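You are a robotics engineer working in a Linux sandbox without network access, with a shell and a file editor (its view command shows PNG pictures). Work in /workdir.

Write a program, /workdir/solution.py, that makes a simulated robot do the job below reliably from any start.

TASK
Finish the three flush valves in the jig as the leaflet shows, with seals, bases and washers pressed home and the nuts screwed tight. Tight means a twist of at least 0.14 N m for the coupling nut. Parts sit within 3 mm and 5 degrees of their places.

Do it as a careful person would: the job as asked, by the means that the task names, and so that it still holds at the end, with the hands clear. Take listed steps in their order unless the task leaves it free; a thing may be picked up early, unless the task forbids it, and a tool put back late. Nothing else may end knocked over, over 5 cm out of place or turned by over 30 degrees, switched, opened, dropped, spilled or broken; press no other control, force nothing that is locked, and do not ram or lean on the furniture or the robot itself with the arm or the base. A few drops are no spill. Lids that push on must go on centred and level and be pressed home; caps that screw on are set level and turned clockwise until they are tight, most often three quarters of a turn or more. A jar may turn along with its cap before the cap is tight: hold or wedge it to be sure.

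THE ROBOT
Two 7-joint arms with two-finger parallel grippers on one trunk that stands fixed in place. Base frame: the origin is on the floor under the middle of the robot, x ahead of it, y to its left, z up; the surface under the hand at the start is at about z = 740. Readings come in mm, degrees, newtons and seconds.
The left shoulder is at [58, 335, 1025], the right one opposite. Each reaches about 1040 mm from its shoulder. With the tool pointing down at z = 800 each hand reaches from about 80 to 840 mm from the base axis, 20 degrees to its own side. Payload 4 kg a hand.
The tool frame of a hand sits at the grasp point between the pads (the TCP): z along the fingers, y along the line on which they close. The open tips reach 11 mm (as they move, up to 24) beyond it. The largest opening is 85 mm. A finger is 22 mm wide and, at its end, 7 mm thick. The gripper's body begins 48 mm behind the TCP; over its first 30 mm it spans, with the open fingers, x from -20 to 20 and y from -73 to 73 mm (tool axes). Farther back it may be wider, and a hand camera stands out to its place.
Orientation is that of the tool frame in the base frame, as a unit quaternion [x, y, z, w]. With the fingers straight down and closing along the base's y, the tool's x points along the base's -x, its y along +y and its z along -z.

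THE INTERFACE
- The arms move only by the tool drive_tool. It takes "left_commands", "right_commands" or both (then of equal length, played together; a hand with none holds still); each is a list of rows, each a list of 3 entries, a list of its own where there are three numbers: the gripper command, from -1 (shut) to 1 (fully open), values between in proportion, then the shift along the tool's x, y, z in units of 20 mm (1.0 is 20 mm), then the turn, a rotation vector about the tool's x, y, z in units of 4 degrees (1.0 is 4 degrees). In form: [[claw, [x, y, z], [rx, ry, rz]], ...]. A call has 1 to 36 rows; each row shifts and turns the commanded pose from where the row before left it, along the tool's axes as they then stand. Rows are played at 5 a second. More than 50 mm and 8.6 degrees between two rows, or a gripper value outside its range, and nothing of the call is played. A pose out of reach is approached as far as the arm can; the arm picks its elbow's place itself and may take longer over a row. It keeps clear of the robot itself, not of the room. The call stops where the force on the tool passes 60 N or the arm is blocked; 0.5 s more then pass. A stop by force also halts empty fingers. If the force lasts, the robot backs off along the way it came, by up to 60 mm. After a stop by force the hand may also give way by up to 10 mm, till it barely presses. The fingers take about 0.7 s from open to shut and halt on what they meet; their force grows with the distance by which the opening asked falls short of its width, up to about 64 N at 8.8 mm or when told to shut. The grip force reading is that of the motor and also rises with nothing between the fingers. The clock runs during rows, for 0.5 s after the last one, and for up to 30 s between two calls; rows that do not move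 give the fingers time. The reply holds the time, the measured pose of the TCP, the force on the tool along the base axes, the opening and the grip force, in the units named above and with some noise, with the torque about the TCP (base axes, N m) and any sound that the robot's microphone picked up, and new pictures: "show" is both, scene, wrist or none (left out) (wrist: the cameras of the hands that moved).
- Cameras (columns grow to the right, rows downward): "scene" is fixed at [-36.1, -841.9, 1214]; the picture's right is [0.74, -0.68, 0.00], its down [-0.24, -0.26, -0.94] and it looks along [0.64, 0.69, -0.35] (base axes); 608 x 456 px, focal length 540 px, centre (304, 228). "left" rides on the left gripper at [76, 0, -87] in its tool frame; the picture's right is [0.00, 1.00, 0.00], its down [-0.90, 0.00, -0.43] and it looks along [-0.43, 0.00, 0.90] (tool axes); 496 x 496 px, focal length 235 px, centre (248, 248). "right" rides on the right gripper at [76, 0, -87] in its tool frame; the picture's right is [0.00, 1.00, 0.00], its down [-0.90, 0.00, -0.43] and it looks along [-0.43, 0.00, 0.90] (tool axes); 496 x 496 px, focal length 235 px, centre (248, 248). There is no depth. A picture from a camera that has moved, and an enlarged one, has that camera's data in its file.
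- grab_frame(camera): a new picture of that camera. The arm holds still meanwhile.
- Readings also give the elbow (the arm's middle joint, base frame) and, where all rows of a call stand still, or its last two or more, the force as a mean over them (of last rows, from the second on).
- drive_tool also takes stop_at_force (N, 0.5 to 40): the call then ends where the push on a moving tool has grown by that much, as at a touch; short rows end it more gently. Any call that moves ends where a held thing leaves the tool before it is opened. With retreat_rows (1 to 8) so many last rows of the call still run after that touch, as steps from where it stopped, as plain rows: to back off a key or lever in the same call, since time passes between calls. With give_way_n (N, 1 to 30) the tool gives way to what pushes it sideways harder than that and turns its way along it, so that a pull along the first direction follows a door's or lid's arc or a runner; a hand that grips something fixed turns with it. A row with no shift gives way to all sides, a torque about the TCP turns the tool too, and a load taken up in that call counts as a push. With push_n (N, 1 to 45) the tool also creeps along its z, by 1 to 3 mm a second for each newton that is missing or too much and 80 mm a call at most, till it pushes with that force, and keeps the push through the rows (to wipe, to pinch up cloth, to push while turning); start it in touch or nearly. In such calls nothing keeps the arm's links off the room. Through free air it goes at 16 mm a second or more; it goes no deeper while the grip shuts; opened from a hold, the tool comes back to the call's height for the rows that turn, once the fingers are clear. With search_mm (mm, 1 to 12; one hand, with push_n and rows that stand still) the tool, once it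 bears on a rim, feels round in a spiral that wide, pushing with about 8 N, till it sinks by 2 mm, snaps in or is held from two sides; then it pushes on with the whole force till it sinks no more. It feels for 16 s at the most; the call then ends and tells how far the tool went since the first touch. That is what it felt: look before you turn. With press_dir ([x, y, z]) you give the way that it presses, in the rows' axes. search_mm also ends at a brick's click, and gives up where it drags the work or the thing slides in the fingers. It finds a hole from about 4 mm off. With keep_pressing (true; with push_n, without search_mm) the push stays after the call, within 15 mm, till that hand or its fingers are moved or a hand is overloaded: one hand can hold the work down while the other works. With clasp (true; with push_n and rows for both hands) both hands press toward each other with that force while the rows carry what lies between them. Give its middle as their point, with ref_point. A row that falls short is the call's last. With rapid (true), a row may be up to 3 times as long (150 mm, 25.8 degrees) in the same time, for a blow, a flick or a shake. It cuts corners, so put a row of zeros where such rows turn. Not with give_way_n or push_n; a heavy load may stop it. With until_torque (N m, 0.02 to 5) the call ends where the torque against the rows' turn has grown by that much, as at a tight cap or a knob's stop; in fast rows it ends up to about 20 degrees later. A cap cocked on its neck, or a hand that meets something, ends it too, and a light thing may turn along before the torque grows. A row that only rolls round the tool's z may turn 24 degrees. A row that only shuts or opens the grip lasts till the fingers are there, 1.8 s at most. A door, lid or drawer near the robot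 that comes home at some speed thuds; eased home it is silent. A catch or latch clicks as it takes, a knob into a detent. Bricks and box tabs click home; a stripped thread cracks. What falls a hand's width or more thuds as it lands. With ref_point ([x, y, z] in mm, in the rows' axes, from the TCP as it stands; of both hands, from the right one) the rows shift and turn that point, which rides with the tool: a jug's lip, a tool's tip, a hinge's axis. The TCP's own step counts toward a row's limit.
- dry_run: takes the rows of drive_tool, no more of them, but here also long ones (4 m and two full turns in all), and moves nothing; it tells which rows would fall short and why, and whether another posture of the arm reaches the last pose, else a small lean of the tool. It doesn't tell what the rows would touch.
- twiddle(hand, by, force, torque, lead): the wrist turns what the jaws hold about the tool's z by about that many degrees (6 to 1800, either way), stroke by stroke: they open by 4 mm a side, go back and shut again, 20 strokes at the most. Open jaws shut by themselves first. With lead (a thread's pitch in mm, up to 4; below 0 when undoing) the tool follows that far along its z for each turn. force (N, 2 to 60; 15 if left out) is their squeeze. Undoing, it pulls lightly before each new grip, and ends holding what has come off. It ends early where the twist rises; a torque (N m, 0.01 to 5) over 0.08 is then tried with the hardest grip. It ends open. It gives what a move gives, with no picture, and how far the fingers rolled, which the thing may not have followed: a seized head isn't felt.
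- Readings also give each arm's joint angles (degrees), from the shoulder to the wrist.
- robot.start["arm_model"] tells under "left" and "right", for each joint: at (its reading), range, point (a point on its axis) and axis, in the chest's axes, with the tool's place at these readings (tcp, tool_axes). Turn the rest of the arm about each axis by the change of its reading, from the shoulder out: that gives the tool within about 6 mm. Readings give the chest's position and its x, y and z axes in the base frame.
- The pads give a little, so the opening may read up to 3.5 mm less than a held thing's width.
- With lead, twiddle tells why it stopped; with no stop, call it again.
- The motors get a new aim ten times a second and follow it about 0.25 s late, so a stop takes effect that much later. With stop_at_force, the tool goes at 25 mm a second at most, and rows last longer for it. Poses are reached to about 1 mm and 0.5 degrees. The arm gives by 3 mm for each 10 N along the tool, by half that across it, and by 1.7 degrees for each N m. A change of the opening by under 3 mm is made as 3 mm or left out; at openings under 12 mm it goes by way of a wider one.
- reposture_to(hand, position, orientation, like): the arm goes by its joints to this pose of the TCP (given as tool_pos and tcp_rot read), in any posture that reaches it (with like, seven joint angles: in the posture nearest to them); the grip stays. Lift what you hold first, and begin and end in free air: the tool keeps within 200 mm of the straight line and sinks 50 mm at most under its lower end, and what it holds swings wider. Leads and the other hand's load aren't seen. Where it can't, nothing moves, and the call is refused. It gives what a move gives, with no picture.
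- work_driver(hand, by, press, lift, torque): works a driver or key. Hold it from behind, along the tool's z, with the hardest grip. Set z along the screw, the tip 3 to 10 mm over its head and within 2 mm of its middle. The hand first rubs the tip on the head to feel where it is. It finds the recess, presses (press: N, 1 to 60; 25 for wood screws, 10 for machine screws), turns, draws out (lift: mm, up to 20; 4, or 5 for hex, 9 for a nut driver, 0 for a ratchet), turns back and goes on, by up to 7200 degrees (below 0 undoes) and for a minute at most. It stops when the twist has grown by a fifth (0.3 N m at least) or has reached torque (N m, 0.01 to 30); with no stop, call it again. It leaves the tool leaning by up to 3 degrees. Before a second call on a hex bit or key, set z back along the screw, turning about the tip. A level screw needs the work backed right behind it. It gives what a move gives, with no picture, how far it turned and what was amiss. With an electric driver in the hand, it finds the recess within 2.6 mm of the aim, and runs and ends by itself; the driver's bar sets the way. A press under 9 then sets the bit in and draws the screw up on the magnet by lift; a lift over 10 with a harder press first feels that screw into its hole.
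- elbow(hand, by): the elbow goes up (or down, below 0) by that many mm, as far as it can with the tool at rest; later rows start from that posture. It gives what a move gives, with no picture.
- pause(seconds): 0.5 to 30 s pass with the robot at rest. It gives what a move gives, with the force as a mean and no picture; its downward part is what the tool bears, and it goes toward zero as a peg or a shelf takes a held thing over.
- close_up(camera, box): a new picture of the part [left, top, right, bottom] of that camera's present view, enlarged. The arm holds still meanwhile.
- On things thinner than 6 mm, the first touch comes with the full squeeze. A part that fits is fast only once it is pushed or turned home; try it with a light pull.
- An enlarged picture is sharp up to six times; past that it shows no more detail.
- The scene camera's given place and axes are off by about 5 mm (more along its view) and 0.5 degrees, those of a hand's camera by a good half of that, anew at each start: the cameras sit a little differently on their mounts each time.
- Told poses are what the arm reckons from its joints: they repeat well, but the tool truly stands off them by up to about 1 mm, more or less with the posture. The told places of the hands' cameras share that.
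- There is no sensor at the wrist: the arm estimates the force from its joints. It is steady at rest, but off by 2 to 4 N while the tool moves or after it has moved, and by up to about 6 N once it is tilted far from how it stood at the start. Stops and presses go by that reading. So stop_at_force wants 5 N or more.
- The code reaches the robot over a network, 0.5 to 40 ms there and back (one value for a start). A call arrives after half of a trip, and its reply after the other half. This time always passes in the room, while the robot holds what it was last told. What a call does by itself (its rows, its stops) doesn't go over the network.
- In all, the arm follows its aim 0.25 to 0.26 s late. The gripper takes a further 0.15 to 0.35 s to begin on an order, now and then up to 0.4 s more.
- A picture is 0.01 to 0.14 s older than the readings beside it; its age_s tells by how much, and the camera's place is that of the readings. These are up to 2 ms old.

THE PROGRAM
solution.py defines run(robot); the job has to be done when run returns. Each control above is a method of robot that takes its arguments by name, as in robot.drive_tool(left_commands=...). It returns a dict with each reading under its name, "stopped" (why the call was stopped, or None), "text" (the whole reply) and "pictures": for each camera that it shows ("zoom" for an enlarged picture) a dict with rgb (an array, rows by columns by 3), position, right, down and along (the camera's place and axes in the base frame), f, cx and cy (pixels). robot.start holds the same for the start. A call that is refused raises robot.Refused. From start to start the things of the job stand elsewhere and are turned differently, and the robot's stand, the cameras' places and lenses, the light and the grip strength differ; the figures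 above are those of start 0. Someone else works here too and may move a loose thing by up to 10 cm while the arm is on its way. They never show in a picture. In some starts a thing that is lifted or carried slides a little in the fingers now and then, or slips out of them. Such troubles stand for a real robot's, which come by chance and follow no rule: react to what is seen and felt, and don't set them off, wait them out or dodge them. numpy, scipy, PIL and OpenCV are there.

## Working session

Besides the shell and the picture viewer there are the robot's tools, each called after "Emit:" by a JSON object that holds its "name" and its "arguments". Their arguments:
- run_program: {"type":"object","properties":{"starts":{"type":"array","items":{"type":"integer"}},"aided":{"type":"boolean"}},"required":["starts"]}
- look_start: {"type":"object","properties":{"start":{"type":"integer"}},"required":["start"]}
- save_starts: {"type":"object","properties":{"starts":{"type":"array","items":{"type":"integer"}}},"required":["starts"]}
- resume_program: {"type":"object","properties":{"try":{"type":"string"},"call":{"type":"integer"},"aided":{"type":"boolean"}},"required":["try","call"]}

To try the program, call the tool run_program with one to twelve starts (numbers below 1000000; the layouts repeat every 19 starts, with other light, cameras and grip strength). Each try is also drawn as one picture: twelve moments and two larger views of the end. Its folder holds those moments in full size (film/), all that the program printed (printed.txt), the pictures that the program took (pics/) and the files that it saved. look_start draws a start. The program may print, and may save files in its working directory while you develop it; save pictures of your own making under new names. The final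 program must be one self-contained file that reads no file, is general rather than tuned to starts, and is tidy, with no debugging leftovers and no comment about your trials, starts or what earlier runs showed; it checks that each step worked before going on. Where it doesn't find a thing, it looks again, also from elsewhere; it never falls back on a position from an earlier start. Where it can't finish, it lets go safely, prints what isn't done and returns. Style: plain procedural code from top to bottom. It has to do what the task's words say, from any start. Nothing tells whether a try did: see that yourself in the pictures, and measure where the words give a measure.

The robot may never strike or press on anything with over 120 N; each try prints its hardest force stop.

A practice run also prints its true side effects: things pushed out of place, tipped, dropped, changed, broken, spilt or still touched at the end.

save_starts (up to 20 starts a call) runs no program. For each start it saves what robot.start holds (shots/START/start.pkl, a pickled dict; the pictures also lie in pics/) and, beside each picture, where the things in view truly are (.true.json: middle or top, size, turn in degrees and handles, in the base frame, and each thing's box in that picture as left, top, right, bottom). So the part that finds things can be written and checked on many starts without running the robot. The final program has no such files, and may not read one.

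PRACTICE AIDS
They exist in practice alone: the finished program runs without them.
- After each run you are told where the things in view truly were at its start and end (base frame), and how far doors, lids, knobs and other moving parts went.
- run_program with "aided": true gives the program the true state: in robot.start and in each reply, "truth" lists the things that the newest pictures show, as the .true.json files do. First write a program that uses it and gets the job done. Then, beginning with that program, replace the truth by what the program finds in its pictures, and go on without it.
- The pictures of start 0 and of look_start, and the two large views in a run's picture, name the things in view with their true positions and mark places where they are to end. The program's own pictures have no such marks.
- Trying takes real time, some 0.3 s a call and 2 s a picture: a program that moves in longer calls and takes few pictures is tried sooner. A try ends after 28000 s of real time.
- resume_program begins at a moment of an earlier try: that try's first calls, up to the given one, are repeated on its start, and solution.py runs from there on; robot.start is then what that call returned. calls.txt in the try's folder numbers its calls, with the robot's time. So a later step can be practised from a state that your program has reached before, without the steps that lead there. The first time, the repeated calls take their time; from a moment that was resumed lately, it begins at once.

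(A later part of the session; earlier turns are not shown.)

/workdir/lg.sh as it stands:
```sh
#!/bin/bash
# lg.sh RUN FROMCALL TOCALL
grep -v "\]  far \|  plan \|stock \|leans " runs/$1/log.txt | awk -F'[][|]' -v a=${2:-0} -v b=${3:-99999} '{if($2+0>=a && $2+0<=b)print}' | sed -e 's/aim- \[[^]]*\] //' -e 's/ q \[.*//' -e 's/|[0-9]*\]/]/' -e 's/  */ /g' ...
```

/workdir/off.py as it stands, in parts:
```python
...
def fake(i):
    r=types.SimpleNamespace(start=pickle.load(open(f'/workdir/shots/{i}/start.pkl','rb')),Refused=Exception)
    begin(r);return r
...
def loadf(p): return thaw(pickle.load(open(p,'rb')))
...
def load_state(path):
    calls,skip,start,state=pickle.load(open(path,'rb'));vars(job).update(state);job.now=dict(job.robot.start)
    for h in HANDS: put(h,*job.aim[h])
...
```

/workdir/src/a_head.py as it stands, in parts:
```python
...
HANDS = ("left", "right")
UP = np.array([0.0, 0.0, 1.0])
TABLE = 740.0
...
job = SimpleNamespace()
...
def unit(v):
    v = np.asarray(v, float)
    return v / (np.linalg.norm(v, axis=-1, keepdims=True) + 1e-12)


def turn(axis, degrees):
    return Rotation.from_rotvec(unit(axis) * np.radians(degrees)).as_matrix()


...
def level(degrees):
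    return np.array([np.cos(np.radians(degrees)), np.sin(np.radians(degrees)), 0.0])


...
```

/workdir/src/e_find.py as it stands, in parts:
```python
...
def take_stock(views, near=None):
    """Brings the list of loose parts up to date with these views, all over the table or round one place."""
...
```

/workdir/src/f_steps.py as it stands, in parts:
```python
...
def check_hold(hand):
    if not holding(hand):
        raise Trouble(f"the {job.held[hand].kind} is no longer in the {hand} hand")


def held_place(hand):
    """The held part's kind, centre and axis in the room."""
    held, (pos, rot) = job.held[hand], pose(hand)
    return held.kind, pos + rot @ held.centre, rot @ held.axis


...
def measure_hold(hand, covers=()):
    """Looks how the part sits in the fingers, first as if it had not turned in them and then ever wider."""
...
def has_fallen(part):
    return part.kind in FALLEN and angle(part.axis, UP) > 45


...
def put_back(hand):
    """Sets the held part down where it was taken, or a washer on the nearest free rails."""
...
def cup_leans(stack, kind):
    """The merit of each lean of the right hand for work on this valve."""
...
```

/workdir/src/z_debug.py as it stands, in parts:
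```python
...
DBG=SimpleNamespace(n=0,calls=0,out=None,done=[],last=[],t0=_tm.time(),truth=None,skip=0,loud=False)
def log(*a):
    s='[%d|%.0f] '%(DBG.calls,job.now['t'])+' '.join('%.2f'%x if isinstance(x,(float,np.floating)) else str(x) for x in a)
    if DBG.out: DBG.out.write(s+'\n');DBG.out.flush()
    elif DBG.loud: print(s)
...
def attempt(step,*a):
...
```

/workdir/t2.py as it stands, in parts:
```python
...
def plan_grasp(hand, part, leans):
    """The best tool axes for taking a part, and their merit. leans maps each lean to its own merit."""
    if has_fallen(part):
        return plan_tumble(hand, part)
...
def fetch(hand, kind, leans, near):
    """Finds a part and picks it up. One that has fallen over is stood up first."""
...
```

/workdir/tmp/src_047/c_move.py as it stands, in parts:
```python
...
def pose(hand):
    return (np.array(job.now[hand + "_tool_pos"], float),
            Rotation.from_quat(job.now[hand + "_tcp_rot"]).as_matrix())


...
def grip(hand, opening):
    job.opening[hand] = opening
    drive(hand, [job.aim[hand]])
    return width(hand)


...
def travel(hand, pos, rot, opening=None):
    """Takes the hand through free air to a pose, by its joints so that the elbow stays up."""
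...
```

```bash
cd /workdir && cat src/c_move.py; cat src/z_debug.py; cat mk.sh off.py x3.py
```

```text
# ---------------------------------------------------------------- moving

def pose(hand):
    return (np.array(job.now[hand + "_tool_pos"], float),
            Rotation.from_quat(job.now[hand + "_tcp_rot"]).as_matrix())


def attitude(hand):
    """The hand's heading and lean."""
    rot = pose(hand)[1]
    return bearing(np.cross(UP, rot[:, 1])), np.degrees(np.arctan2(rot[2, 0], -rot[2, 2]))


def force(hand):
    return np.array(job.now[hand + "_ft_force"], float)


def width(hand):
    return job.now[hand + "_width"]


def receive(reply):
    job.now = reply
    job.sounds += " ".join(row for row in reply["text"].splitlines() if row.startswith("heard:"))


def heard(sound):
    """Whether the sound has come up since it was last asked for."""
    found, job.sounds = sound in job.sounds, job.sounds.replace(sound, "")
    return found


def drive(hand, poses, **options):
    """Plays the poses as rows. Returns why the arm stopped early, or None."""
    pos, rot = job.aim[hand]
    claw = float(np.clip(job.opening[hand] / 42.5 - 1, -1, 1))
    rows = []
    for to_pos, to_rot in poses:
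        rows.append([claw, (rot.T @ (to_pos - pos) / 20).tolist(), (rotvec(rot.T @ to_rot) / 4).tolist()])
        pos, rot = to_pos, to_rot
    for first in range(0, len(rows), 36):
        receive(job.robot.drive_tool(**{hand + "_commands": rows[first:first + 36]}, **options))
        why = job.now["stopped"] or ("out of reach" if "out of reach" in job.now["text"] else None)
        if why:
            break
    off = np.linalg.norm(pose(hand)[0] - pos) > 1.5 or np.linalg.norm(rotvec(pose(hand)[1].T @ rot)) > 0.6
    job.aim[hand] = pose(hand) if why or off or "push_n" in options else (pos, rot)
    return why


def between(start, end, step, sweep):
    """Poses along a straight line, at most step mm and sweep degrees apart, without the start."""
    spin = rotvec(start[1].T @ end[1])
    count = int(max(1, np.ceil(np.linalg.norm(end[0] - start[0]) / step), np.ceil(np.linalg.norm(spin) / sweep)))
    return [(start[0] + (end[0] - start[0]) * t, start[1] @ turn(spin, np.linalg.norm(spin) * t))
            for t in np.arange(1, count + 1) / count]


def slide(hand, pos=None, rot=None, step=25, **options):
    start = job.aim[hand]
    end = (start[0] if pos is None else np.asarray(pos, float), start[1] if rot is None else rot)
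    return drive(hand, between(start, end, step, min(7.5, step / 2)), **options)


def shift(hand, by, step=25, **options):
    return slide(hand, job.aim[hand][0] + by, step=step, **options)


def grip(hand, opening):
    job.opening[hand] = opening
    drive(hand, [job.aim[hand]])
    return width(hand)


def glide(hand, pos=None, rot=None, step=25):
    """A short straight move that has to get there."""
    if slide(hand, pos, rot, step):
        raise Trouble(f"the {hand} hand was stopped short")


def settle(hand, pos, rot):
    """Goes the last bit to a pose and takes out what the arm falls short by."""
    glide(hand, pos, rot, 6)
    miss = pos - pose(hand)[0]
    if np.linalg.norm(miss) > 0.5:
        shift(hand, miss)


def revolve(hand, centre, axis, degrees, feed=0.0, step=7.5, **options):
    """Turns the hand about an axis and shifts it along the axis by feed."""
    pos, rot = job.aim[hand]
    count = max(1, int(np.ceil(abs(degrees) / step)))
    spins = [(turn(axis, degrees * t), feed * t) for t in np.arange(1, count + 1) / count]
    return drive(hand, [(centre + spin @ (pos - centre) + axis * along, spin @ rot) for spin, along in spins], **options)


def rest(seconds=0.5):
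    receive(job.robot.pause(seconds=seconds))


def within_reach(hand, pos, rot, near=310, far=700):
    """The position, moved level toward or away from the shoulder till the wrist is within reach."""
    arm = job.arm[hand]
    span = pos - rot[:, 2] * arm.hand - arm.shoulder
    wanted = np.clip(np.linalg.norm(span), near, far)
    out = np.sqrt(max(wanted ** 2 - span[2] ** 2, 0))
    return pos + unit(span * [1, 1, 0]) * (out - np.hypot(span[0], span[1]))


def outline_balls(hand):
    balls, held = hand_balls(width(hand)), job.held[hand]
    return np.vstack([balls, part_balls(held.kind, held.centre, held.axis)]) if held else balls


def joints(hand):
    return np.array(job.now[hand + "_joint angles"], float)


def joint_line(hand, a, b, step):
    """Stops (position, rotation, joint angles) from a to b with the joints turning evenly, and the elbows."""
    t = np.linspace(0, 1, 2 + int(np.max(abs(b[2] - a[2]) * [1, 1, 0.8, 1, 0.6, 0.6, 0.25]) / step))[:, None]
    q = a[2] + t * (b[2] - a[2])
    pos, rot, elbow = forward(hand, q)
    return pos + (1 - t) * (a[0] - pos[0]) + t * (b[0] - pos[-1]), rot, q, elbow


def plan_route(hand, start, end, balls):
    """Stops that lead from start to end through free air: straight, over the top, or round about."""
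    def stop(pos, rot):
        pos = within_reach(hand, pos, rot)
        margin, q, _ = posture(hand, pos, rot)
        return (pos, rot, q) if margin > 5 else None

    def clear(a, b):
        pos, rot, _, elbow = joint_line(hand, a, b, 2.0)
        needed = np.full(len(pos), 25.0)
        for (at, _, _), gap in zip((start, end), end_gaps):
            needed = np.minimum(needed, gap - 3 + 0.15 * np.linalg.norm(pos - at, axis=1))
        return (clearance(hand, pos, rot, elbow, balls) >= needed).all()

    def length(stops):
        return sum(abs(b[2] - a[2]).max() + 15 for a, b in zip(stops, stops[1:]))

    pos, rot, _, elbow = joint_line(hand, start, end, 1000)
    end_gaps = clearance(hand, pos, rot, elbow, balls)
    ways = [(0, 0), (0, 90), (0, 180), (0, 300), (80, 40), (160, 80), (240, 160)]
    outs, ins = ([[e]] + [[e, stop(e[0] - back * e[1][:, 2] + up * UP, e[1])] for back, up in ways[1:]] for e in (start, end))
    outs, ins = ([way for way in side if len(way) == 1 or way[1] and clear(*way)] for side in (outs, ins))
    for a, b in sorted(((a, b) for a in outs for b in ins), key=lambda pair: length(pair[0] + pair[1][::-1])):
        if clear(a[-1], b[-1]):
            return a + b[::-1]
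    chance = np.random.default_rng(0)
    for count in range(250):
        pos, rot, _ = forward(hand, start[2] + chance.uniform(0, 1) * (end[2] - start[2]))
        rot = turn(UP, chance.normal(0, 25)) @ rot @ turn([0, 1, 0], chance.normal(0, 20))
        via = stop(pos + chance.normal([-30, 0, 80], 70 + count / 3), rot)
        if via and clear(via, via):
            first, last = (next((way for way in side[:4] + side[:3:-1][:4] if clear(way[-1], via)), None) for side in (outs, ins))
            if first and last:
                return first + [via] + last[::-1]
            outs += [first + [via]] if first else []
            ins += [last + [via]] if last else []
    raise Trouble(f"there is no clear way for the {hand} hand")


def hop(hand, start, end):
    """Goes from one stop to the next by the joints, or along the same way in rows where the arm refuses that."""
    try:
        receive(job.robot.reposture_to(hand=hand, position=end[0].tolist(), like=end[2].tolist(),
                                       orientation=Rotation.from_matrix(end[1]).as_quat().tolist()))
        job.aim[hand], stopped = pose(hand), job.now["stopped"]
    except job.robot.Refused:
        way = list(zip(*joint_line(hand, start, end, 10)[:2]))
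        stopped = drive(hand, [row for a, b in zip([job.aim[hand]] + way[1:], way[1:]) for row in between(a, b, 20, 5)])
    if stopped:
        raise Trouble(f"the {hand} hand was stopped on its way")


def travel(hand, pos, rot, opening=None):
    """Takes the hand through free air to a pose, by its joints so that the elbow stays up."""
    pos = np.asarray(pos, float)
    margin, q, _ = posture(hand, pos, rot)
    if margin < 0:
        raise Trouble(f"a pose is out of the {hand} arm's reach")
    if opening is not None and opening < width(hand) - 3:
        grip(hand, opening)
    route = plan_route(hand, (*pose(hand), joints(hand)), (pos, rot, q), outline_balls(hand))
    for a, b in zip(route, route[1:]):
        stops = list(zip(*joint_line(hand, a, b, 55)[:3]))
        for start, end in zip(stops, stops[1:]):
            hop(hand, start, end)
    if opening is not None and opening > width(hand) + 3:
        grip(hand, opening)


# ======== development aids, left out of the final file
import pickle as _pk, base64 as _b64, zlib as _zl, time as _tm, traceback as _tb
np.set_printoptions(precision=1,suppress=True,linewidth=200)
DBG=SimpleNamespace(n=0,calls=0,out=None,done=[],last=[],t0=_tm.time(),truth=None,skip=0,loud=False)
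def log(*a):
    s='[%d|%.0f] '%(DBG.calls,job.now['t'])+' '.join('%.2f'%x if isinstance(x,(float,np.floating)) else str(x) for x in a)
    if DBG.out: DBG.out.write(s+'\n');DBG.out.flush()
    elif DBG.loud: print(s)
note=log
def st(hand,tag=''):
    p,R=pose(hand);n=job.now
    log(tag,hand[0],p,'hd %.0f ln %.0f'%(bearing(np.cross(UP,R[:,1])),np.degrees(np.arctan2(R[2,0],-R[2,2]))),'aim-',job.aim[hand][0]-p,'F',n[hand+'_ft_force'],'w',n[hand+'_width'],'ff',n[hand+'_finger_force'],'q',[int(q) for q in n[hand+'_joint angles']])
def overlay(view,points,name):
    im=view.rgb.astype(np.uint8).copy()
    for u,v in project(view,points):
        if abs(u)<3000 and abs(v)<3000: cv2.circle(im,(int((u-.5)*16),int((v-.5)*16)),14,(0,255,0),-1,cv2.LINE_AA,4)
    DBG.n+=1;cv2.imwrite('o%03d_c%d_%s.jpg'%(DBG.n,DBG.calls,name.replace(' ','_')),im[...,::-1])
def keep(name,obj):
    def slim(o):
        if isinstance(o,SimpleNamespace) and hasattr(o,'tone'): return dict({k:v for k,v in vars(o).items() if k not in('tone','rgb')},png=cv2.imencode('.jpg',o.rgb.astype(np.uint8),[1,97])[1])
        if isinstance(o,(list,tuple)): return [slim(x) for x in o]
        return o
    _pk.dump(slim(obj),open(name+'.pkl','wb'))
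_fit_part=fit_part
def fit_part(view,kind,centre,axis,*a,**k):
    views=[view];c,ax,s=_fit_part(view,kind,centre,axis,*a,**k)
    close=views[0].f>300
    tr=''
    if close and DBG.truth:
        t=[x for x in DBG.truth if kind.split()[-1] in x['name'].split()[-1] and 'tilt' in x]
        mid=c+ax*{'seal':1.75,'base':41.5,'washer':3,'nut':10}.get(kind,0)
        if t: x=min(t,key=lambda x:np.linalg.norm(x['centre']-mid));tr='TRUTH err %s tilt %s yaw %s'%(mid-x['centre'],x['tilt'],x['yaw'])
    log('fit' if close else ' far',kind,c,'moved',c-centre,'axis',np.degrees(ax[:2]),'share %.2f'%s,'o%d'%(DBG.n+1) if close else '',tr)
    if close:
        overlay(view,contour(kind,c,ax,view.eye)[0],kind)
        if DBG.out: keep('f%03d'%DBG.n,[views,kind,centre,axis,a,k])
    return c,ax,s
_fit_loop=fit_loop
def fit_loop(view,centre,axis,*a):
    out,m=_fit_loop(view,centre,axis,*a);log('loop %.1f merit %.2f'%(bearing(out),m),'o%d'%(DBG.n+1))
    overlay(view,joined([line(*[centre+r*out+h*axis for r,h in ends],14) for ends in zip(LOOP,LOOP[1:])])[0],'loop')
    if DBG.out: keep('f%03d'%DBG.n,[view,centre,axis,a])
    return out,m
def traced(name,after=None):
    f=globals()[name]
    def g(*a,**k):
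        r=f(*a,**k)
        if after: after(r,*a)
        return r
    globals()[name]=g
traced('travel',lambda r,h,*a:st(h,'travel'))
traced('grip',lambda r,h,o:st(h,'grip %.0f'%o) if not(h=='right' and job.hold) else None)
traced('look_at_top',lambda r,*a:log('top',r))
traced('recover',lambda r,*a:log('recovered'))
traced('lower',lambda r,s,k,*a:st('right','lower %.1f'%((held_place('right')[1]-placed(s,k)[1])@s.axis)))
traced('press',lambda r,h,*a:st(h,'press %s'%r))
traced('measure_hold',lambda r,h:log('hold',job.held[h].centre+PART[job.held[h].kind].at*job.held[h].axis,'lean %.1f roll %.1f'%(np.degrees(np.arctan2(job.held[h].axis[0],-job.held[h].axis[2])),np.degrees(job.held[h].axis[1]))))
traced('take_stock',lambda r,v,*a:(log('stock',' '.join('%s(%.0f,%.0f%s)'%(p.kind[0],*p.centre[:2],' tip %.0f to %.0f'%(angle(p.axis,UP),bearing(p.axis)) if has_fallen(p) else '') for p in job.loose)),keep('v%d'%DBG.calls,v) if DBG.out else 0))
traced('stroke_headings',lambda r,*a:log('strokes',r))
traced('cup_leans',lambda r,*a:log('leans',{k:round(float(v)) for k,v in r.items()}))
traced('plan_grasp',lambda r,h,p,*a:log('  plan',p.name,'%.0f'%r[0],'hd %.0f ln %.0f'%(bearing(np.cross(UP,r[1][:,1])),np.degrees(np.arcsin(r[1][2,0]))),*([p.goal[0].centre,p.goal[0].axis,'hd %.0f ln %.0f'%(bearing(np.cross(UP,p.goal[1][:,1])),np.degrees(np.arcsin(p.goal[1][2,0])))] if getattr(p,'goal',0) else [])))
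class Spy:
    def __init__(s,r): s.r=r;s.start=r.start;s.Refused=r.Refused
    def __getattr__(s,n):
        f=getattr(s.r,n)
        def g(**k):
            try: r=f(**k)
            except s.Refused as x: log('REFUSED',n,x);raise
            DBG.calls+=1
            if r.get('truth') and r.get('pictures'): DBG.truth=r['truth']
            ls=[l for l in r['text'].split('\n') if not l.startswith(('left_','right_','chest','t:','taken','stops so far','head pan')) and 'joints allow' not in l and 'f, cx and cy' not in l and l.strip()]
            if ls: log('   >>',n,' | '.join(ls).replace('; the commanded pose is now the measured one','')[:300],'F',r['right_ft_force'] if 'right_commands' in k else r['left_ft_force'] if 'left_commands' in k else '',k.get('push_n',''))
            return r
        return g
def begin(robot):
    job.robot=robot;job.now=robot.start
    job.arm={h:read_arm(h) for h in HANDS};job.aim={h:pose(h) for h in HANDS}
    job.opening={h:85.0 for h in HANDS};job.held={h:None for h in HANDS};job.solids={};job.mount={};job.tries=0;job.picks=[];job.sounds='';job.failed=False;job.surveys=0;job.dropped=set()
STATE=None
_attempt=attempt
def attempt(step,*a):
    if DBG.skip: DBG.skip-=1;return True
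    def wrapped(*a):
        log('=====',step.__name__,*[getattr(x,'name',x) for x in a if not isinstance(x,list)],'real %.0f cpu %.0f'%(_tm.time()-DBG.t0,_tm.process_time()))
        start={'pictures':{h:{k:(v if k!='rgb' else v.shape) for k,v in p.items()} for h,p in job.robot.start['pictures'].items()},'chest position':job.robot.start['chest position']}
        _pk.dump((DBG.calls,len(DBG.done),start,{k:v for k,v in vars(job).items() if k not in('robot','now')}),open('state_%d.pkl'%DBG.calls,'wb'))
        try: return step(*a)
        except Exception as why: log('TROUBLE',why,'' if isinstance(why,Trouble) else _tb.format_exc());raise
    r=_attempt(wrapped,*a);DBG.done.append(step.__name__);return r
_prepare=prepare
def prepare(robot):
    if not STATE: return _prepare(robot)
    DBG.calls,DBG.skip,start,state=_pk.loads(_zl.decompress(_b64.b64decode(STATE)));DBG.done=[0]*DBG.skip
    job.hold=None;job.picks=[];job.sounds='';job.failed=False;job.dropped=set();job.surveys=1;vars(job).update(state);job.robot=robot;job.now=robot.start
    if 'bars' in state:
        job.rails=job.bars;job.solids['rails']=job.solids.pop('bars');del job.bars;DBG.skip+=3+(DBG.skip>=3);DBG.done=[0]*DBG.skip
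        for s in job.stacks: s.unseen=0
    for s in job.stacks: s.offered=getattr(s,'offered',None)
    job.spots=getattr(job,'spots',np.array([b[0]+5*UP for b in job.solids['rails']]))
    for p in start['pictures'].values(): p['rgb']=np.zeros(p['rgb'])
    robot.start=dict(robot.start,**start)
_run=run
def run(robot):
    DBG.out=open('log.txt','w')
    try: _run(Spy(robot))
    except Exception as x:
        DBG.out.write(_tb.format_exc());print('CRASH',repr(x)[:150],_tb.extract_tb(x.__traceback__)[-1][2])
    print('steps done',len(DBG.done),'real %.0f s'%(_tm.time()-DBG.t0));DBG.out.close()
#!/bin/bash
# ./mk.sh [state.pkl] [extra files]
cat src/[a-x]_*.py src/z_debug.py > solution.py
for f in "$@"; do
  case $f in
    *.pkl) python3 -c "import sys,zlib,base64;print('STATE=%r'%base64.b64encode(zlib.compress(open('$f','rb').read())))" >> solution.py;;
    *) cat $f >> solution.py;;
  esac
done
python3 -m py_compile solution.py
import pickle,glob,types
src=''.join(open(f).read() for f in sorted(glob.glob('/workdir/src/[a-z]_*.py')))
exec(src,globals())
def fake(i):
    r=types.SimpleNamespace(start=pickle.load(open(f'/workdir/shots/{i}/start.pkl','rb')),Refused=Exception)
    begin(r);return r
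def load_views(path):
    vs=[SimpleNamespace(**d) for d in pickle.load(open(path,'rb'))]
    for v in vs: v.rgb=v.rgb.astype(np.float32);v.tone=cv2.GaussianBlur(16*np.sqrt(v.rgb),(0,0),0.8)
    return vs
def show(ims,cols,name='tmp/m.png',scale=1):
    ims=[np.clip(i,0,255).astype(np.uint8) for i in ims];ims=[np.dstack([i]*3) if i.ndim==2 else i for i in ims]
    ims+= [ims[0]*0]*(-len(ims)%cols)
    M=np.vstack([np.hstack(ims[k:k+cols]) for k in range(0,len(ims),cols)])
    if scale!=1: M=cv2.resize(M,None,fx=scale,fy=scale,interpolation=cv2.INTER_AREA)
    cv2.imwrite(name,M[...,::-1])
def thaw(o):
    if isinstance(o,dict) and 'png' in o:
        v=SimpleNamespace(**{k:x for k,x in o.items() if k!='png'});v.rgb=cv2.imdecode(o['png'],1).astype(np.float32);v.tone=cv2.GaussianBlur(16*np.sqrt(v.rgb),(0,0),0.8);return v
    if isinstance(o,list): return [thaw(x) for x in o]
    return o
def loadf(p): return thaw(pickle.load(open(p,'rb')))
def over(v,kind,c,a,step=4,col=(255,0,0)):
    im=v.rgb.astype(np.uint8).copy()
    for u,w in project(v,contour(kind,c,a,v.eye,step)[0]):
        if abs(u)<3000 and abs(w)<3000: cv2.circle(im,(int((u-.5)*16),int((w-.5)*16)),16,col,-1,cv2.LINE_AA,4)
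    return im
def load_state(path):
    calls,skip,start,state=pickle.load(open(path,'rb'));vars(job).update(state);job.now=dict(job.robot.start)
    for h in HANDS: put(h,*job.aim[h])
def put(h,p,R,w=None):
    m,q,e=posture(h,np.array(p,float),R);job.now[h+'_tool_pos']=list(p);job.now[h+'_tcp_rot']=Rotation.from_matrix(R).as_quat();job.now[h+'_elbow']=e;job.now[h+'_joint angles']=q
    if w: job.now[h+'_width']=w
def move_jig(x,y):
    d=np.array([x,y,740])-job.stacks[1].cup['left']
    for s in job.stacks:
        s.cup={h:s.cup['left']+d for h in HANDS};s.centre=s.cup['left']+VALVE_HEIGHT*UP;s.axis=UP
    for n in ('jig','cups','leaflet'): job.solids[n]=[(m+d,r,h) for m,r,h in job.solids[n]]
    job.solids['walls']=[(m+d,r,h) for m,r,h in job.solids['walls']]
    note_solids()
import json
JIG={0:(650,80),1:(500,30),2:(600,30),3:(500,30),4:(600,80),5:(500,30),6:(550,130),7:(550,-20),8:(600,-20),9:(500,130),10:(500,30),11:(550,-70),12:(500,-20),13:(600,30),14:(500,-70),15:(650,30),16:(650,30),17:(550,30),18:(550,30)}
def picview(path,hand,w=85):
    d=json.load(open(path[:-4]+'.json'));d={k:np.array(v) if isinstance(v,list) else v for k,v in d.items()}
    d['rgb']=cv2.imread(path)[...,::-1]
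    A=np.column_stack([d[k] for k in('right','down','along')]);R=Rotation.from_matrix(A@CAMERA_AXES.T).as_matrix()
    job.now=dict(job.now);job.now[hand+'_tool_pos']=d['position']-R@CAMERA_PLACE;job.now[hand+'_tcp_rot']=Rotation.from_matrix(R).as_quat();job.now[hand+'_width']=w
    return view_of(hand,d)
def draw(v,pts,s=2,gamma=0.6,col=(255,0,0),crop=None):
    im=cv2.resize((255*(v.rgb/255)**gamma).astype(np.uint8),None,fx=s,fy=s,interpolation=cv2.INTER_CUBIC)
    for u,w in project(v,pts)*s:
        if abs(u)<5000 and abs(w)<5000: cv2.circle(im,(int((u-.5)*16),int((w-.5)*16)),16,col,-1,cv2.LINE_AA,4)
    return im if crop is None else im[crop[1]*s:crop[3]*s,crop[0]*s:crop[2]*s]
_line_up=line_up
DROPPED={}
def line_up(stack,kind,headings):
    rng=np.random.default_rng(int(abs(job.robot.start['right_tool_pos'][0]*10+job.stacks[0].cup['left'][1]*100))+len(kind))
    DROPPED[kind]=DROPPED.get(kind,0)+1
    if kind in('seal','washer') and DROPPED[kind]==2:
        p,R=pose('right');to=p+unit((stack.centre-p)*[1,1,0])*rng.uniform(20,170)+UP*rng.uniform(0,90)+np.r_[rng.normal(0,30,2),0]
        try: travel('right',to,R)
        except Trouble: pass
        o=job.opening['right'];log('FORCED DROP',kind,held_place('right')[1]);grip('right',85);grip('right',o)
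    return _line_up(stack,kind,headings)
```

```bash
cd /workdir && ls runs/047_start113/*.pkl | grep -E '/(v|state)' | tr '\n' ' '; cat > tmp/t1.py <<'E'
exec(open('off.py').read())
import time,sys
DBG.loud=True
for run,i,st_,v in (('047_start113',113%19,'state_328','v346'),('043_start111',111%19,None,'v343')):
    fake(i)
    import glob
    sts=sorted(glob.glob(f'runs/{run}/state_*.pkl'),key=lambda p:int(p.split('_')[-1][:-4]))
    n=int(v[1:]); s=[p for p in sts if int(p.split('_')[-1][:-4])<=n][-1]
    print(run,s)
    load_state(s); job.dropped={'base'}; job.held={h:None for h in HANDS}
    vs=loadf(f'runs/{run}/{v}.pkl')
    t=time.time();take_stock(vs);print('t',time.time()-t)
    for p in job.loose:
        if p.kind=='base':
            t=time.time();plan_grasp('right',p,{25:0});print('t',time.time()-t)
E
python3 tmp/t1.py 2>&1 | grep -v ' far ' | cut -c1-260
```

```text
runs/047_start113/state_0.pkl runs/047_start113/state_106.pkl runs/047_start113/state_140.pkl runs/047_start113/state_142.pkl runs/047_start113/state_177.pkl runs/047_start113/state_210.pkl runs/047_start113/state_22.pkl runs/047_start113/state_243.pkl runs/047_start113/state_25.pkl runs/047_start113/state_275.pkl runs/047_start113/state_311.pkl runs/047_start113/state_328.pkl runs/047_start113/state_33.pkl runs/047_start113/state_366.pkl runs/047_start113/state_405.pkl runs/047_start113/state_446.pkl runs/047_start113/state_484.pkl runs/047_start113/state_523.pkl runs/047_start113/state_564.pkl runs/047_start113/state_602.pkl runs/047_start113/state_72.pkl runs/047_start113/v110.pkl runs/047_start113/v146.pkl runs/047_start113/v182.pkl runs/047_start113/v215.pkl runs/047_start113/v22.pkl runs/047_start113/v248.pkl runs/047_start113/v280.pkl runs/047_start113/v316.pkl runs/047_start113/v346.pkl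 runs/047_start113/v36.pkl runs/047_start113/v366.pkl runs/047_start113/v387.pkl runs/047_start113/v405.pkl runs/047_start113/v425.pkl runs/047_start113/v446.pkl runs/047_start113/v464.pkl runs/047_start113/v484.pkl runs/047_start113/v505.pkl runs/047_start113/v523.pkl runs/047_start113/v543.pkl runs/047_start113/v564.pkl runs/047_start113/v582.pkl runs/047_start113/v602.pkl runs/047_start113/v76.pkl 047_start113 runs/047_start113/state_328.pkl
[0|0] stock b(611,-327 tip 108 to 175) n(467,-520) n(719,-17) n(683,-163) w(421,-390) w(425,-174) w(423,-282)
t 14.665675163269043
[0|0]   plan base 0 -57 hd 175 ln -40 [ 788.  -238.5  739.7] [-0.  0.  1.] hd 40 ln 68
t 1.2775557041168213
043_start111 runs/043_start111/state_324.pkl
[0|0] stock n(719,-401) n(552,29) n(457,-71) w(529,-432) w(527,-324) w(525,-215)
t 12.838010549545288
```

```bash
cd /workdir && cat > x6.py <<'E'
_prep2=prepare
def prepare(robot):
    r=_prep2(robot);job.dropped={'base'};return r
E
./mk.sh runs/047_start113/state_328.pkl x6.py && ./lg.sh 047_start113 316 350 200 | tail -25
```

```text
[317] travel r [732.7 -371.6 852.3] hd 20 ln 25 F [-0.5, 1.6, -1.2] w 69.90 ff 0.20
[319] fit base [736.3 -370.7 739.8] moved [1.1 0. -0.3] axis [-0.1 -0.1] share 0.85 o52 
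[324] grip 0 r [733.9 -371.6 806.7] hd 20 ln 25 F [-0.3, 1.8, -1.1] w 46.40 ff 51.40
[326] >> drive_tool stopped in row 4 (right hand): the held thing left the tool F [-0.9, 1.4, -2.6] 
[326] TROUBLE the base is no longer in the right hand 
[327] grip 70 r [733.9 -371.9 916.6] hd 20 ln 25 F [-0.7, 1.5, -2.8] w 70.70 ff 0.00
[328] recovered
[328] ===== fit_push right valve base real 665 cpu 86
[329] travel l [460. 370.3 1085.1] hd -0 ln 18 F [0.0, -0.1, 1.2] w 84.80 ff 0.10
[333] travel r [460.1 -510. 1084.9] hd -0 ln 18 F [-1.1, -0.7, -0.3] w 70.70 ff 0.10
[337] travel l [619.7 59.8 1125.] hd -20 ln 25 F [0.2, 0.1, 0.5] w 84.80 ff 0.10
[342] travel l [430.1 439.8 1099.6] hd -0 ln 18 F [1.6, -0.2, 1.1] w 84.80 ff 0.00
[344] travel r [690.5 -269.5 1124.2] hd 15 ln 25 F [1.3, 1.9, -0.1] w 70.70 ff 0.10
[347] travel l [399.8 510. 1115.1] hd 0 ln 18 F [0.3, -0.8, 0.0] w 84.80 ff 0.10
```

Emit:
{"name": "resume_program", "arguments": {"try": "047_start113", "call": 328}}

```text
start 113: the program ran to its end; ended at 1609 s after 540 calls; force stops 0; side effects: none; picture: runs/048_start113/film.png
truly, at the start (base frame, mm): unsealed flush valve middle [499.0, 485.0, 776.0], turned -91.0 degrees; unsealed flush valve middle [511.0, 374.0, 776.0], turned -88.0 degrees; unsealed flush valve middle [523.0, 263.0, 776.0], turned -85.0 degrees; orange seal middle [334.0, -172.0, 761.0], turned -91.0 degrees; valve base middle [787.0, -239.0, 782.0], turned -108.0 degrees; rubber washer middle [424.0, -174.0, 759.0], turned -91.0 degrees; coupling nut middle [719.0, -16.0, 750.0], turned -47.0 degrees; orange seal middle [332.0, -280.0, 761.0], turned -91.0 degrees; valve base middle [600.0, -309.0, 782.0], turned -71.0 degrees; rubber washer middle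 [422.0, -282.0, 759.0], turned -91.0 degrees; coupling nut middle [682.0, -164.0, 750.0], turned 20.0 degrees; orange seal middle [330.0, -388.0, 761.0], turned -91.0 degrees; valve base middle [735.0, -371.0, 782.0], turned -134.0 degrees; rubber washer middle [420.0, -390.0, 759.0], turned -91.0 degrees; coupling nut middle [467.0, -520.0, 750.0], turned 92.0 degrees; seal board middle [377.0, -281.0, 752.0], turned -91.0 degrees
truly, at the end (base frame, mm): unsealed flush valve middle [550.0, 135.0, 909.0], turned 180.0 degrees; unsealed flush valve middle [548.0, 30.0, 910.0], turned -180.0 degrees; unsealed flush valve middle [550.0, -75.0, 909.0], turned 179.0 degrees; orange seal middle [550.0, 135.0, 987.0], turned 5.0 degrees; valve base middle [550.0, 135.0, 1003.0], turned -106.0 degrees; rubber washer middle [550.0, 135.0, 999.0], turned 23.0 degrees; coupling nut middle [551.0, -75.0, 1042.0], turned -68.0 degrees; orange seal middle [549.0, 30.0, 987.0], turned 171.0 degrees; valve base middle [549.0, 30.0, 1003.0], turned -76.0 degrees; rubber washer middle [549.0, 30.0, 999.0], turned 24.0 degrees; coupling nut middle [550.0, 30.0, 1043.0], turned 40.0 degrees; orange seal middle [551.0, -75.0, 987.0], turned 172.0 degrees; valve base middle [551.0, -75.0, 1003.0], turned 98.0 degrees; rubber washer middle [551.0, -75.0, 999.0], turned 22.0 degrees; coupling nut middle [550.0, 135.0, 1042.0], turned 116.0 degrees; unsealed valve stem middle [549.0, 135.0, 896.0], slid to -0.4 (shut 0.0, open -32.0)
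truly, parts that move: unsealed valve stem slides from 0 (shut) to -32 (open) mm: -0 at the start, -32 to 0.1 on the way, -0.4 at the end
All three valves are finished.
steps done 23 real 1617 s
```

```bash
cd /workdir; ./lg.sh 048_start113 328 420 200 | grep -v "^\[[0-9]*\] travel l" | head -70; grep -c leant runs/048_start113/log.txt; ls runs/048_start113/film
```

```text
[328] ===== fit_push right valve base real 460 cpu 1
[333] travel r [460.1 -509.8 1085.] hd -0 ln 18 F [-1.3, -0.9, 0.0] w 70.70 ff 0.10
[344] travel r [690.1 -269.9 1124.9] hd 15 ln 25 F [0.1, 0.7, -0.1] w 70.70 ff 0.00
[347] travel r [520.1 -360.4 996.2] hd 20 ln 30 F [-0.6, 1.6, 0.4] w 70.70 ff 0.10
[352] travel r [548.7 -322.4 817.7] hd 175 ln -40 F [-0.1, 1.0, -0.2] w 70.70 ff 0.00
[354] fit base [611.7 -327.6 787.5] moved [0.1 0.1 -0.1] axis [-54. 4.6] share 0.77 o1 
[360] grip 0 r [549.2 -322.5 773.5] hd 175 ln -40 F [1.3, 1.8, -0.8] w 46.40 ff 51.60
[366] travel r [783.6 -241.4 913.6] hd 40 ln 68 F [2.2, 1.5, -3.5] w 46.40 ff 51.30
[370] grip 70 r [783. -242.2 802.8] hd 40 ln 68 F [2.0, 3.4, -1.5] w 69.90 ff 0.10
[373] travel r [725.6 -312.6 947.9] hd 50 ln 30 F [-0.1, -0.4, -1.1] w 69.90 ff 0.00
[376] travel r [786.7 -240.3 852.1] hd 50 ln 25 F [-0.7, 1.9, -1.4] w 69.90 ff 0.10
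[378] fit base [789.1 -237.4 739.4] moved [0.7 0.5 -0.6] axis [-0.1 -0.1] share 0.92 o2 
[384] grip 0 r [786.8 -239.4 806.3] hd 50 ln 25 F [-0.3, 2.1, -1.3] w 45.60 ff 50.60
[389] travel r [483.8 -108. 1077.4] hd 25 ln 25 F [-0.2, 0.7, -0.2] w 45.60 ff 51.30
[391] fit base [486.5 -105.8 1011.5] moved [-0.8 0.5 1.1] axis [-0. -0.7] share 0.93 o3 
[391] hold [0.9 -0.1 4.6] lean 25.1 roll 0.2
[392] fit valve [550.3 -75. 910.4] moved [-0.6 0.5 1.1] axis [0.1 -0.8] share 0.92 o4 
[392] fit valve [550.3 -75. 910.5] moved [-0.5 0.3 0.] axis [0.1 -0.8] share 0.91 o5 
[392] fit valve [550.3 -75. 910.5] moved [-0.5 0.3 0.] axis [0.1 -0.8] share 0.91 o6 
[396] >> drive_tool stopped in row 10 (right hand): touch F [0.1, 1.2, 0.1] 
[396] lower 0.3 r [547.4 -77.5 1028.] hd 25 ln 26 F [0.1, 1.2, 0.1] w 45.60 ff 51.10
[400] >> drive_tool heard: snap F [-4.9, -2.2, 32.2] 33
[402] press True r [548.7 -77. 1026.7] hd 25 ln 26 F [1.9, 0.9, 2.0] w 45.60 ff 51.50
[403] grip 70 r [548.7 -77.1 1026.7] hd 25 ln 26 F [0.2, 0.3, -2.0] w 70.50 ff 0.00
[406] fit base [551.5 -74.9 961.1] moved [1.1 0.9 -0.9] axis [0.1 -0.4] share 0.85 o7 
[406] top -0.88
[406] ===== fit_push left valve washer real 604 cpu 32
[408] travel r [393.7 -81.8 964.7] hd -71 ln 30 F [0.1, 0.5, 1.0] w 70.50 ff 0.20
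[412] grip 78 r [425.2 -172.2 818.] hd -91 ln 25 F [-0.5, 1.4, 0.1] w 78.30 ff 0.00
[412] travel r [425.2 -172.2 818.] hd -91 ln 25 F [-0.5, 1.4, 0.1] w 78.30 ff 0.00
[414] fit washer [425. -173.2 755.5] moved [-0.1 -0.7 -0.5] axis [0. -0.] share 0.99 o8 
[420] grip 56 r [424.8 -173.6 772.6] hd -91 ln 25 F [-0.8, 0.9, 2.2] w 63.20 ff 27.80
0
00_0s.png
01_65s.png
02_100s.png
03_166s.png
04_243s.png
05_387s.png
06_538s.png
07_786s.png
08_922s.png
09_1135s.png
10_1327s.png
11_1609s.png
```

```bash
cd /workdir && cat > x5.py <<'E'
def drop_test(kind,box_):
    rng=np.random.default_rng(int(abs(job.robot.start['right_tool_pos'][0]*10+job.stacks[0].cup['left'][1]*100))+box_['n'])
    stack=job.stacks[1]
    if not job.held['right']:
        fetch('right',kind,cup_leans(stack,kind),box_.get('near',np.r_[rng.uniform(400,800),rng.uniform(-500,0),740]))
    if not box_.get('dropped'):
        p,R=pose('right');to=p+unit((stack.centre-p)*[1,1,0])*rng.uniform(0,100)+UP*rng.uniform(-30,120)
        try: travel('right',to,turn(level(rng.uniform(0,360)),rng.uniform(10,50))@R)
        except Trouble: pass
        box_['dropped']=True;box_['near']=to*[1,1,0]+TABLE*UP
        o=job.opening['right'];log('FORCED DROP',kind,held_place('right')[1]);grip('right',85);grip('right',o)
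        check_hold('right')
    measure_hold('right');put_back('right')
    fallen=[p for p in job.loose if has_fallen(p)]
    log('TEST DONE',kind,'fallen left',len(fallen),'count',sum(p.kind==kind for p in job.loose))
    mine=[p for p in fallen if p.kind==kind]
    if mine and not box_.get('again'):
        box_['again']=True
        keepl=job.loose
        global choose_part
        old=choose_part
        def choose_part(hand,k,leans,near):
            plans=[(*plan_grasp(hand,part,leans),part) for part in job.loose if part.kind==k and np.linalg.norm(part.centre-near)<60]
            if not plans or plans[0][0]<-90: log('NO PLAN');return old(hand,k,leans,near)
            return plans[0][2],plans[0][1]
        try:
            fetch('right',kind,cup_leans(stack,kind),mine[0].centre);measure_hold('right');put_back('right')
        finally: choose_part=old
        log('SECOND DONE',kind,'fallen left',sum(has_fallen(p) for p in job.loose))
def _run(robot):
    views=prepare(robot)
    steps=[(explore,views)]+[(measure_cups,h) for h in HANDS[::-1]]+[(fit_valve,s) for s in job.stacks]+[(park,'left')]
    steps+=[(drop_test,k,{'n':n}) for n,k in enumerate(('nut','base','nut','base'))]
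    for s in steps: attempt(*s)
    attempt(withdraw)
E
./mk.sh x5.py; python3 - <<'E'
import re
s=open('/workdir/src/z_debug.py').read()
print(s[s.index('_run=run'):])
E
```

```text
_run=run
def run(robot):
    DBG.out=open('log.txt','w')
    try: _run(Spy(robot))
    except Exception as x:
        DBG.out.write(_tb.format_exc());print('CRASH',repr(x)[:150],_tb.extract_tb(x.__traceback__)[-1][2])
    print('steps done',len(DBG.done),'real %.0f s'%(_tm.time()-DBG.t0));DBG.out.close()
```

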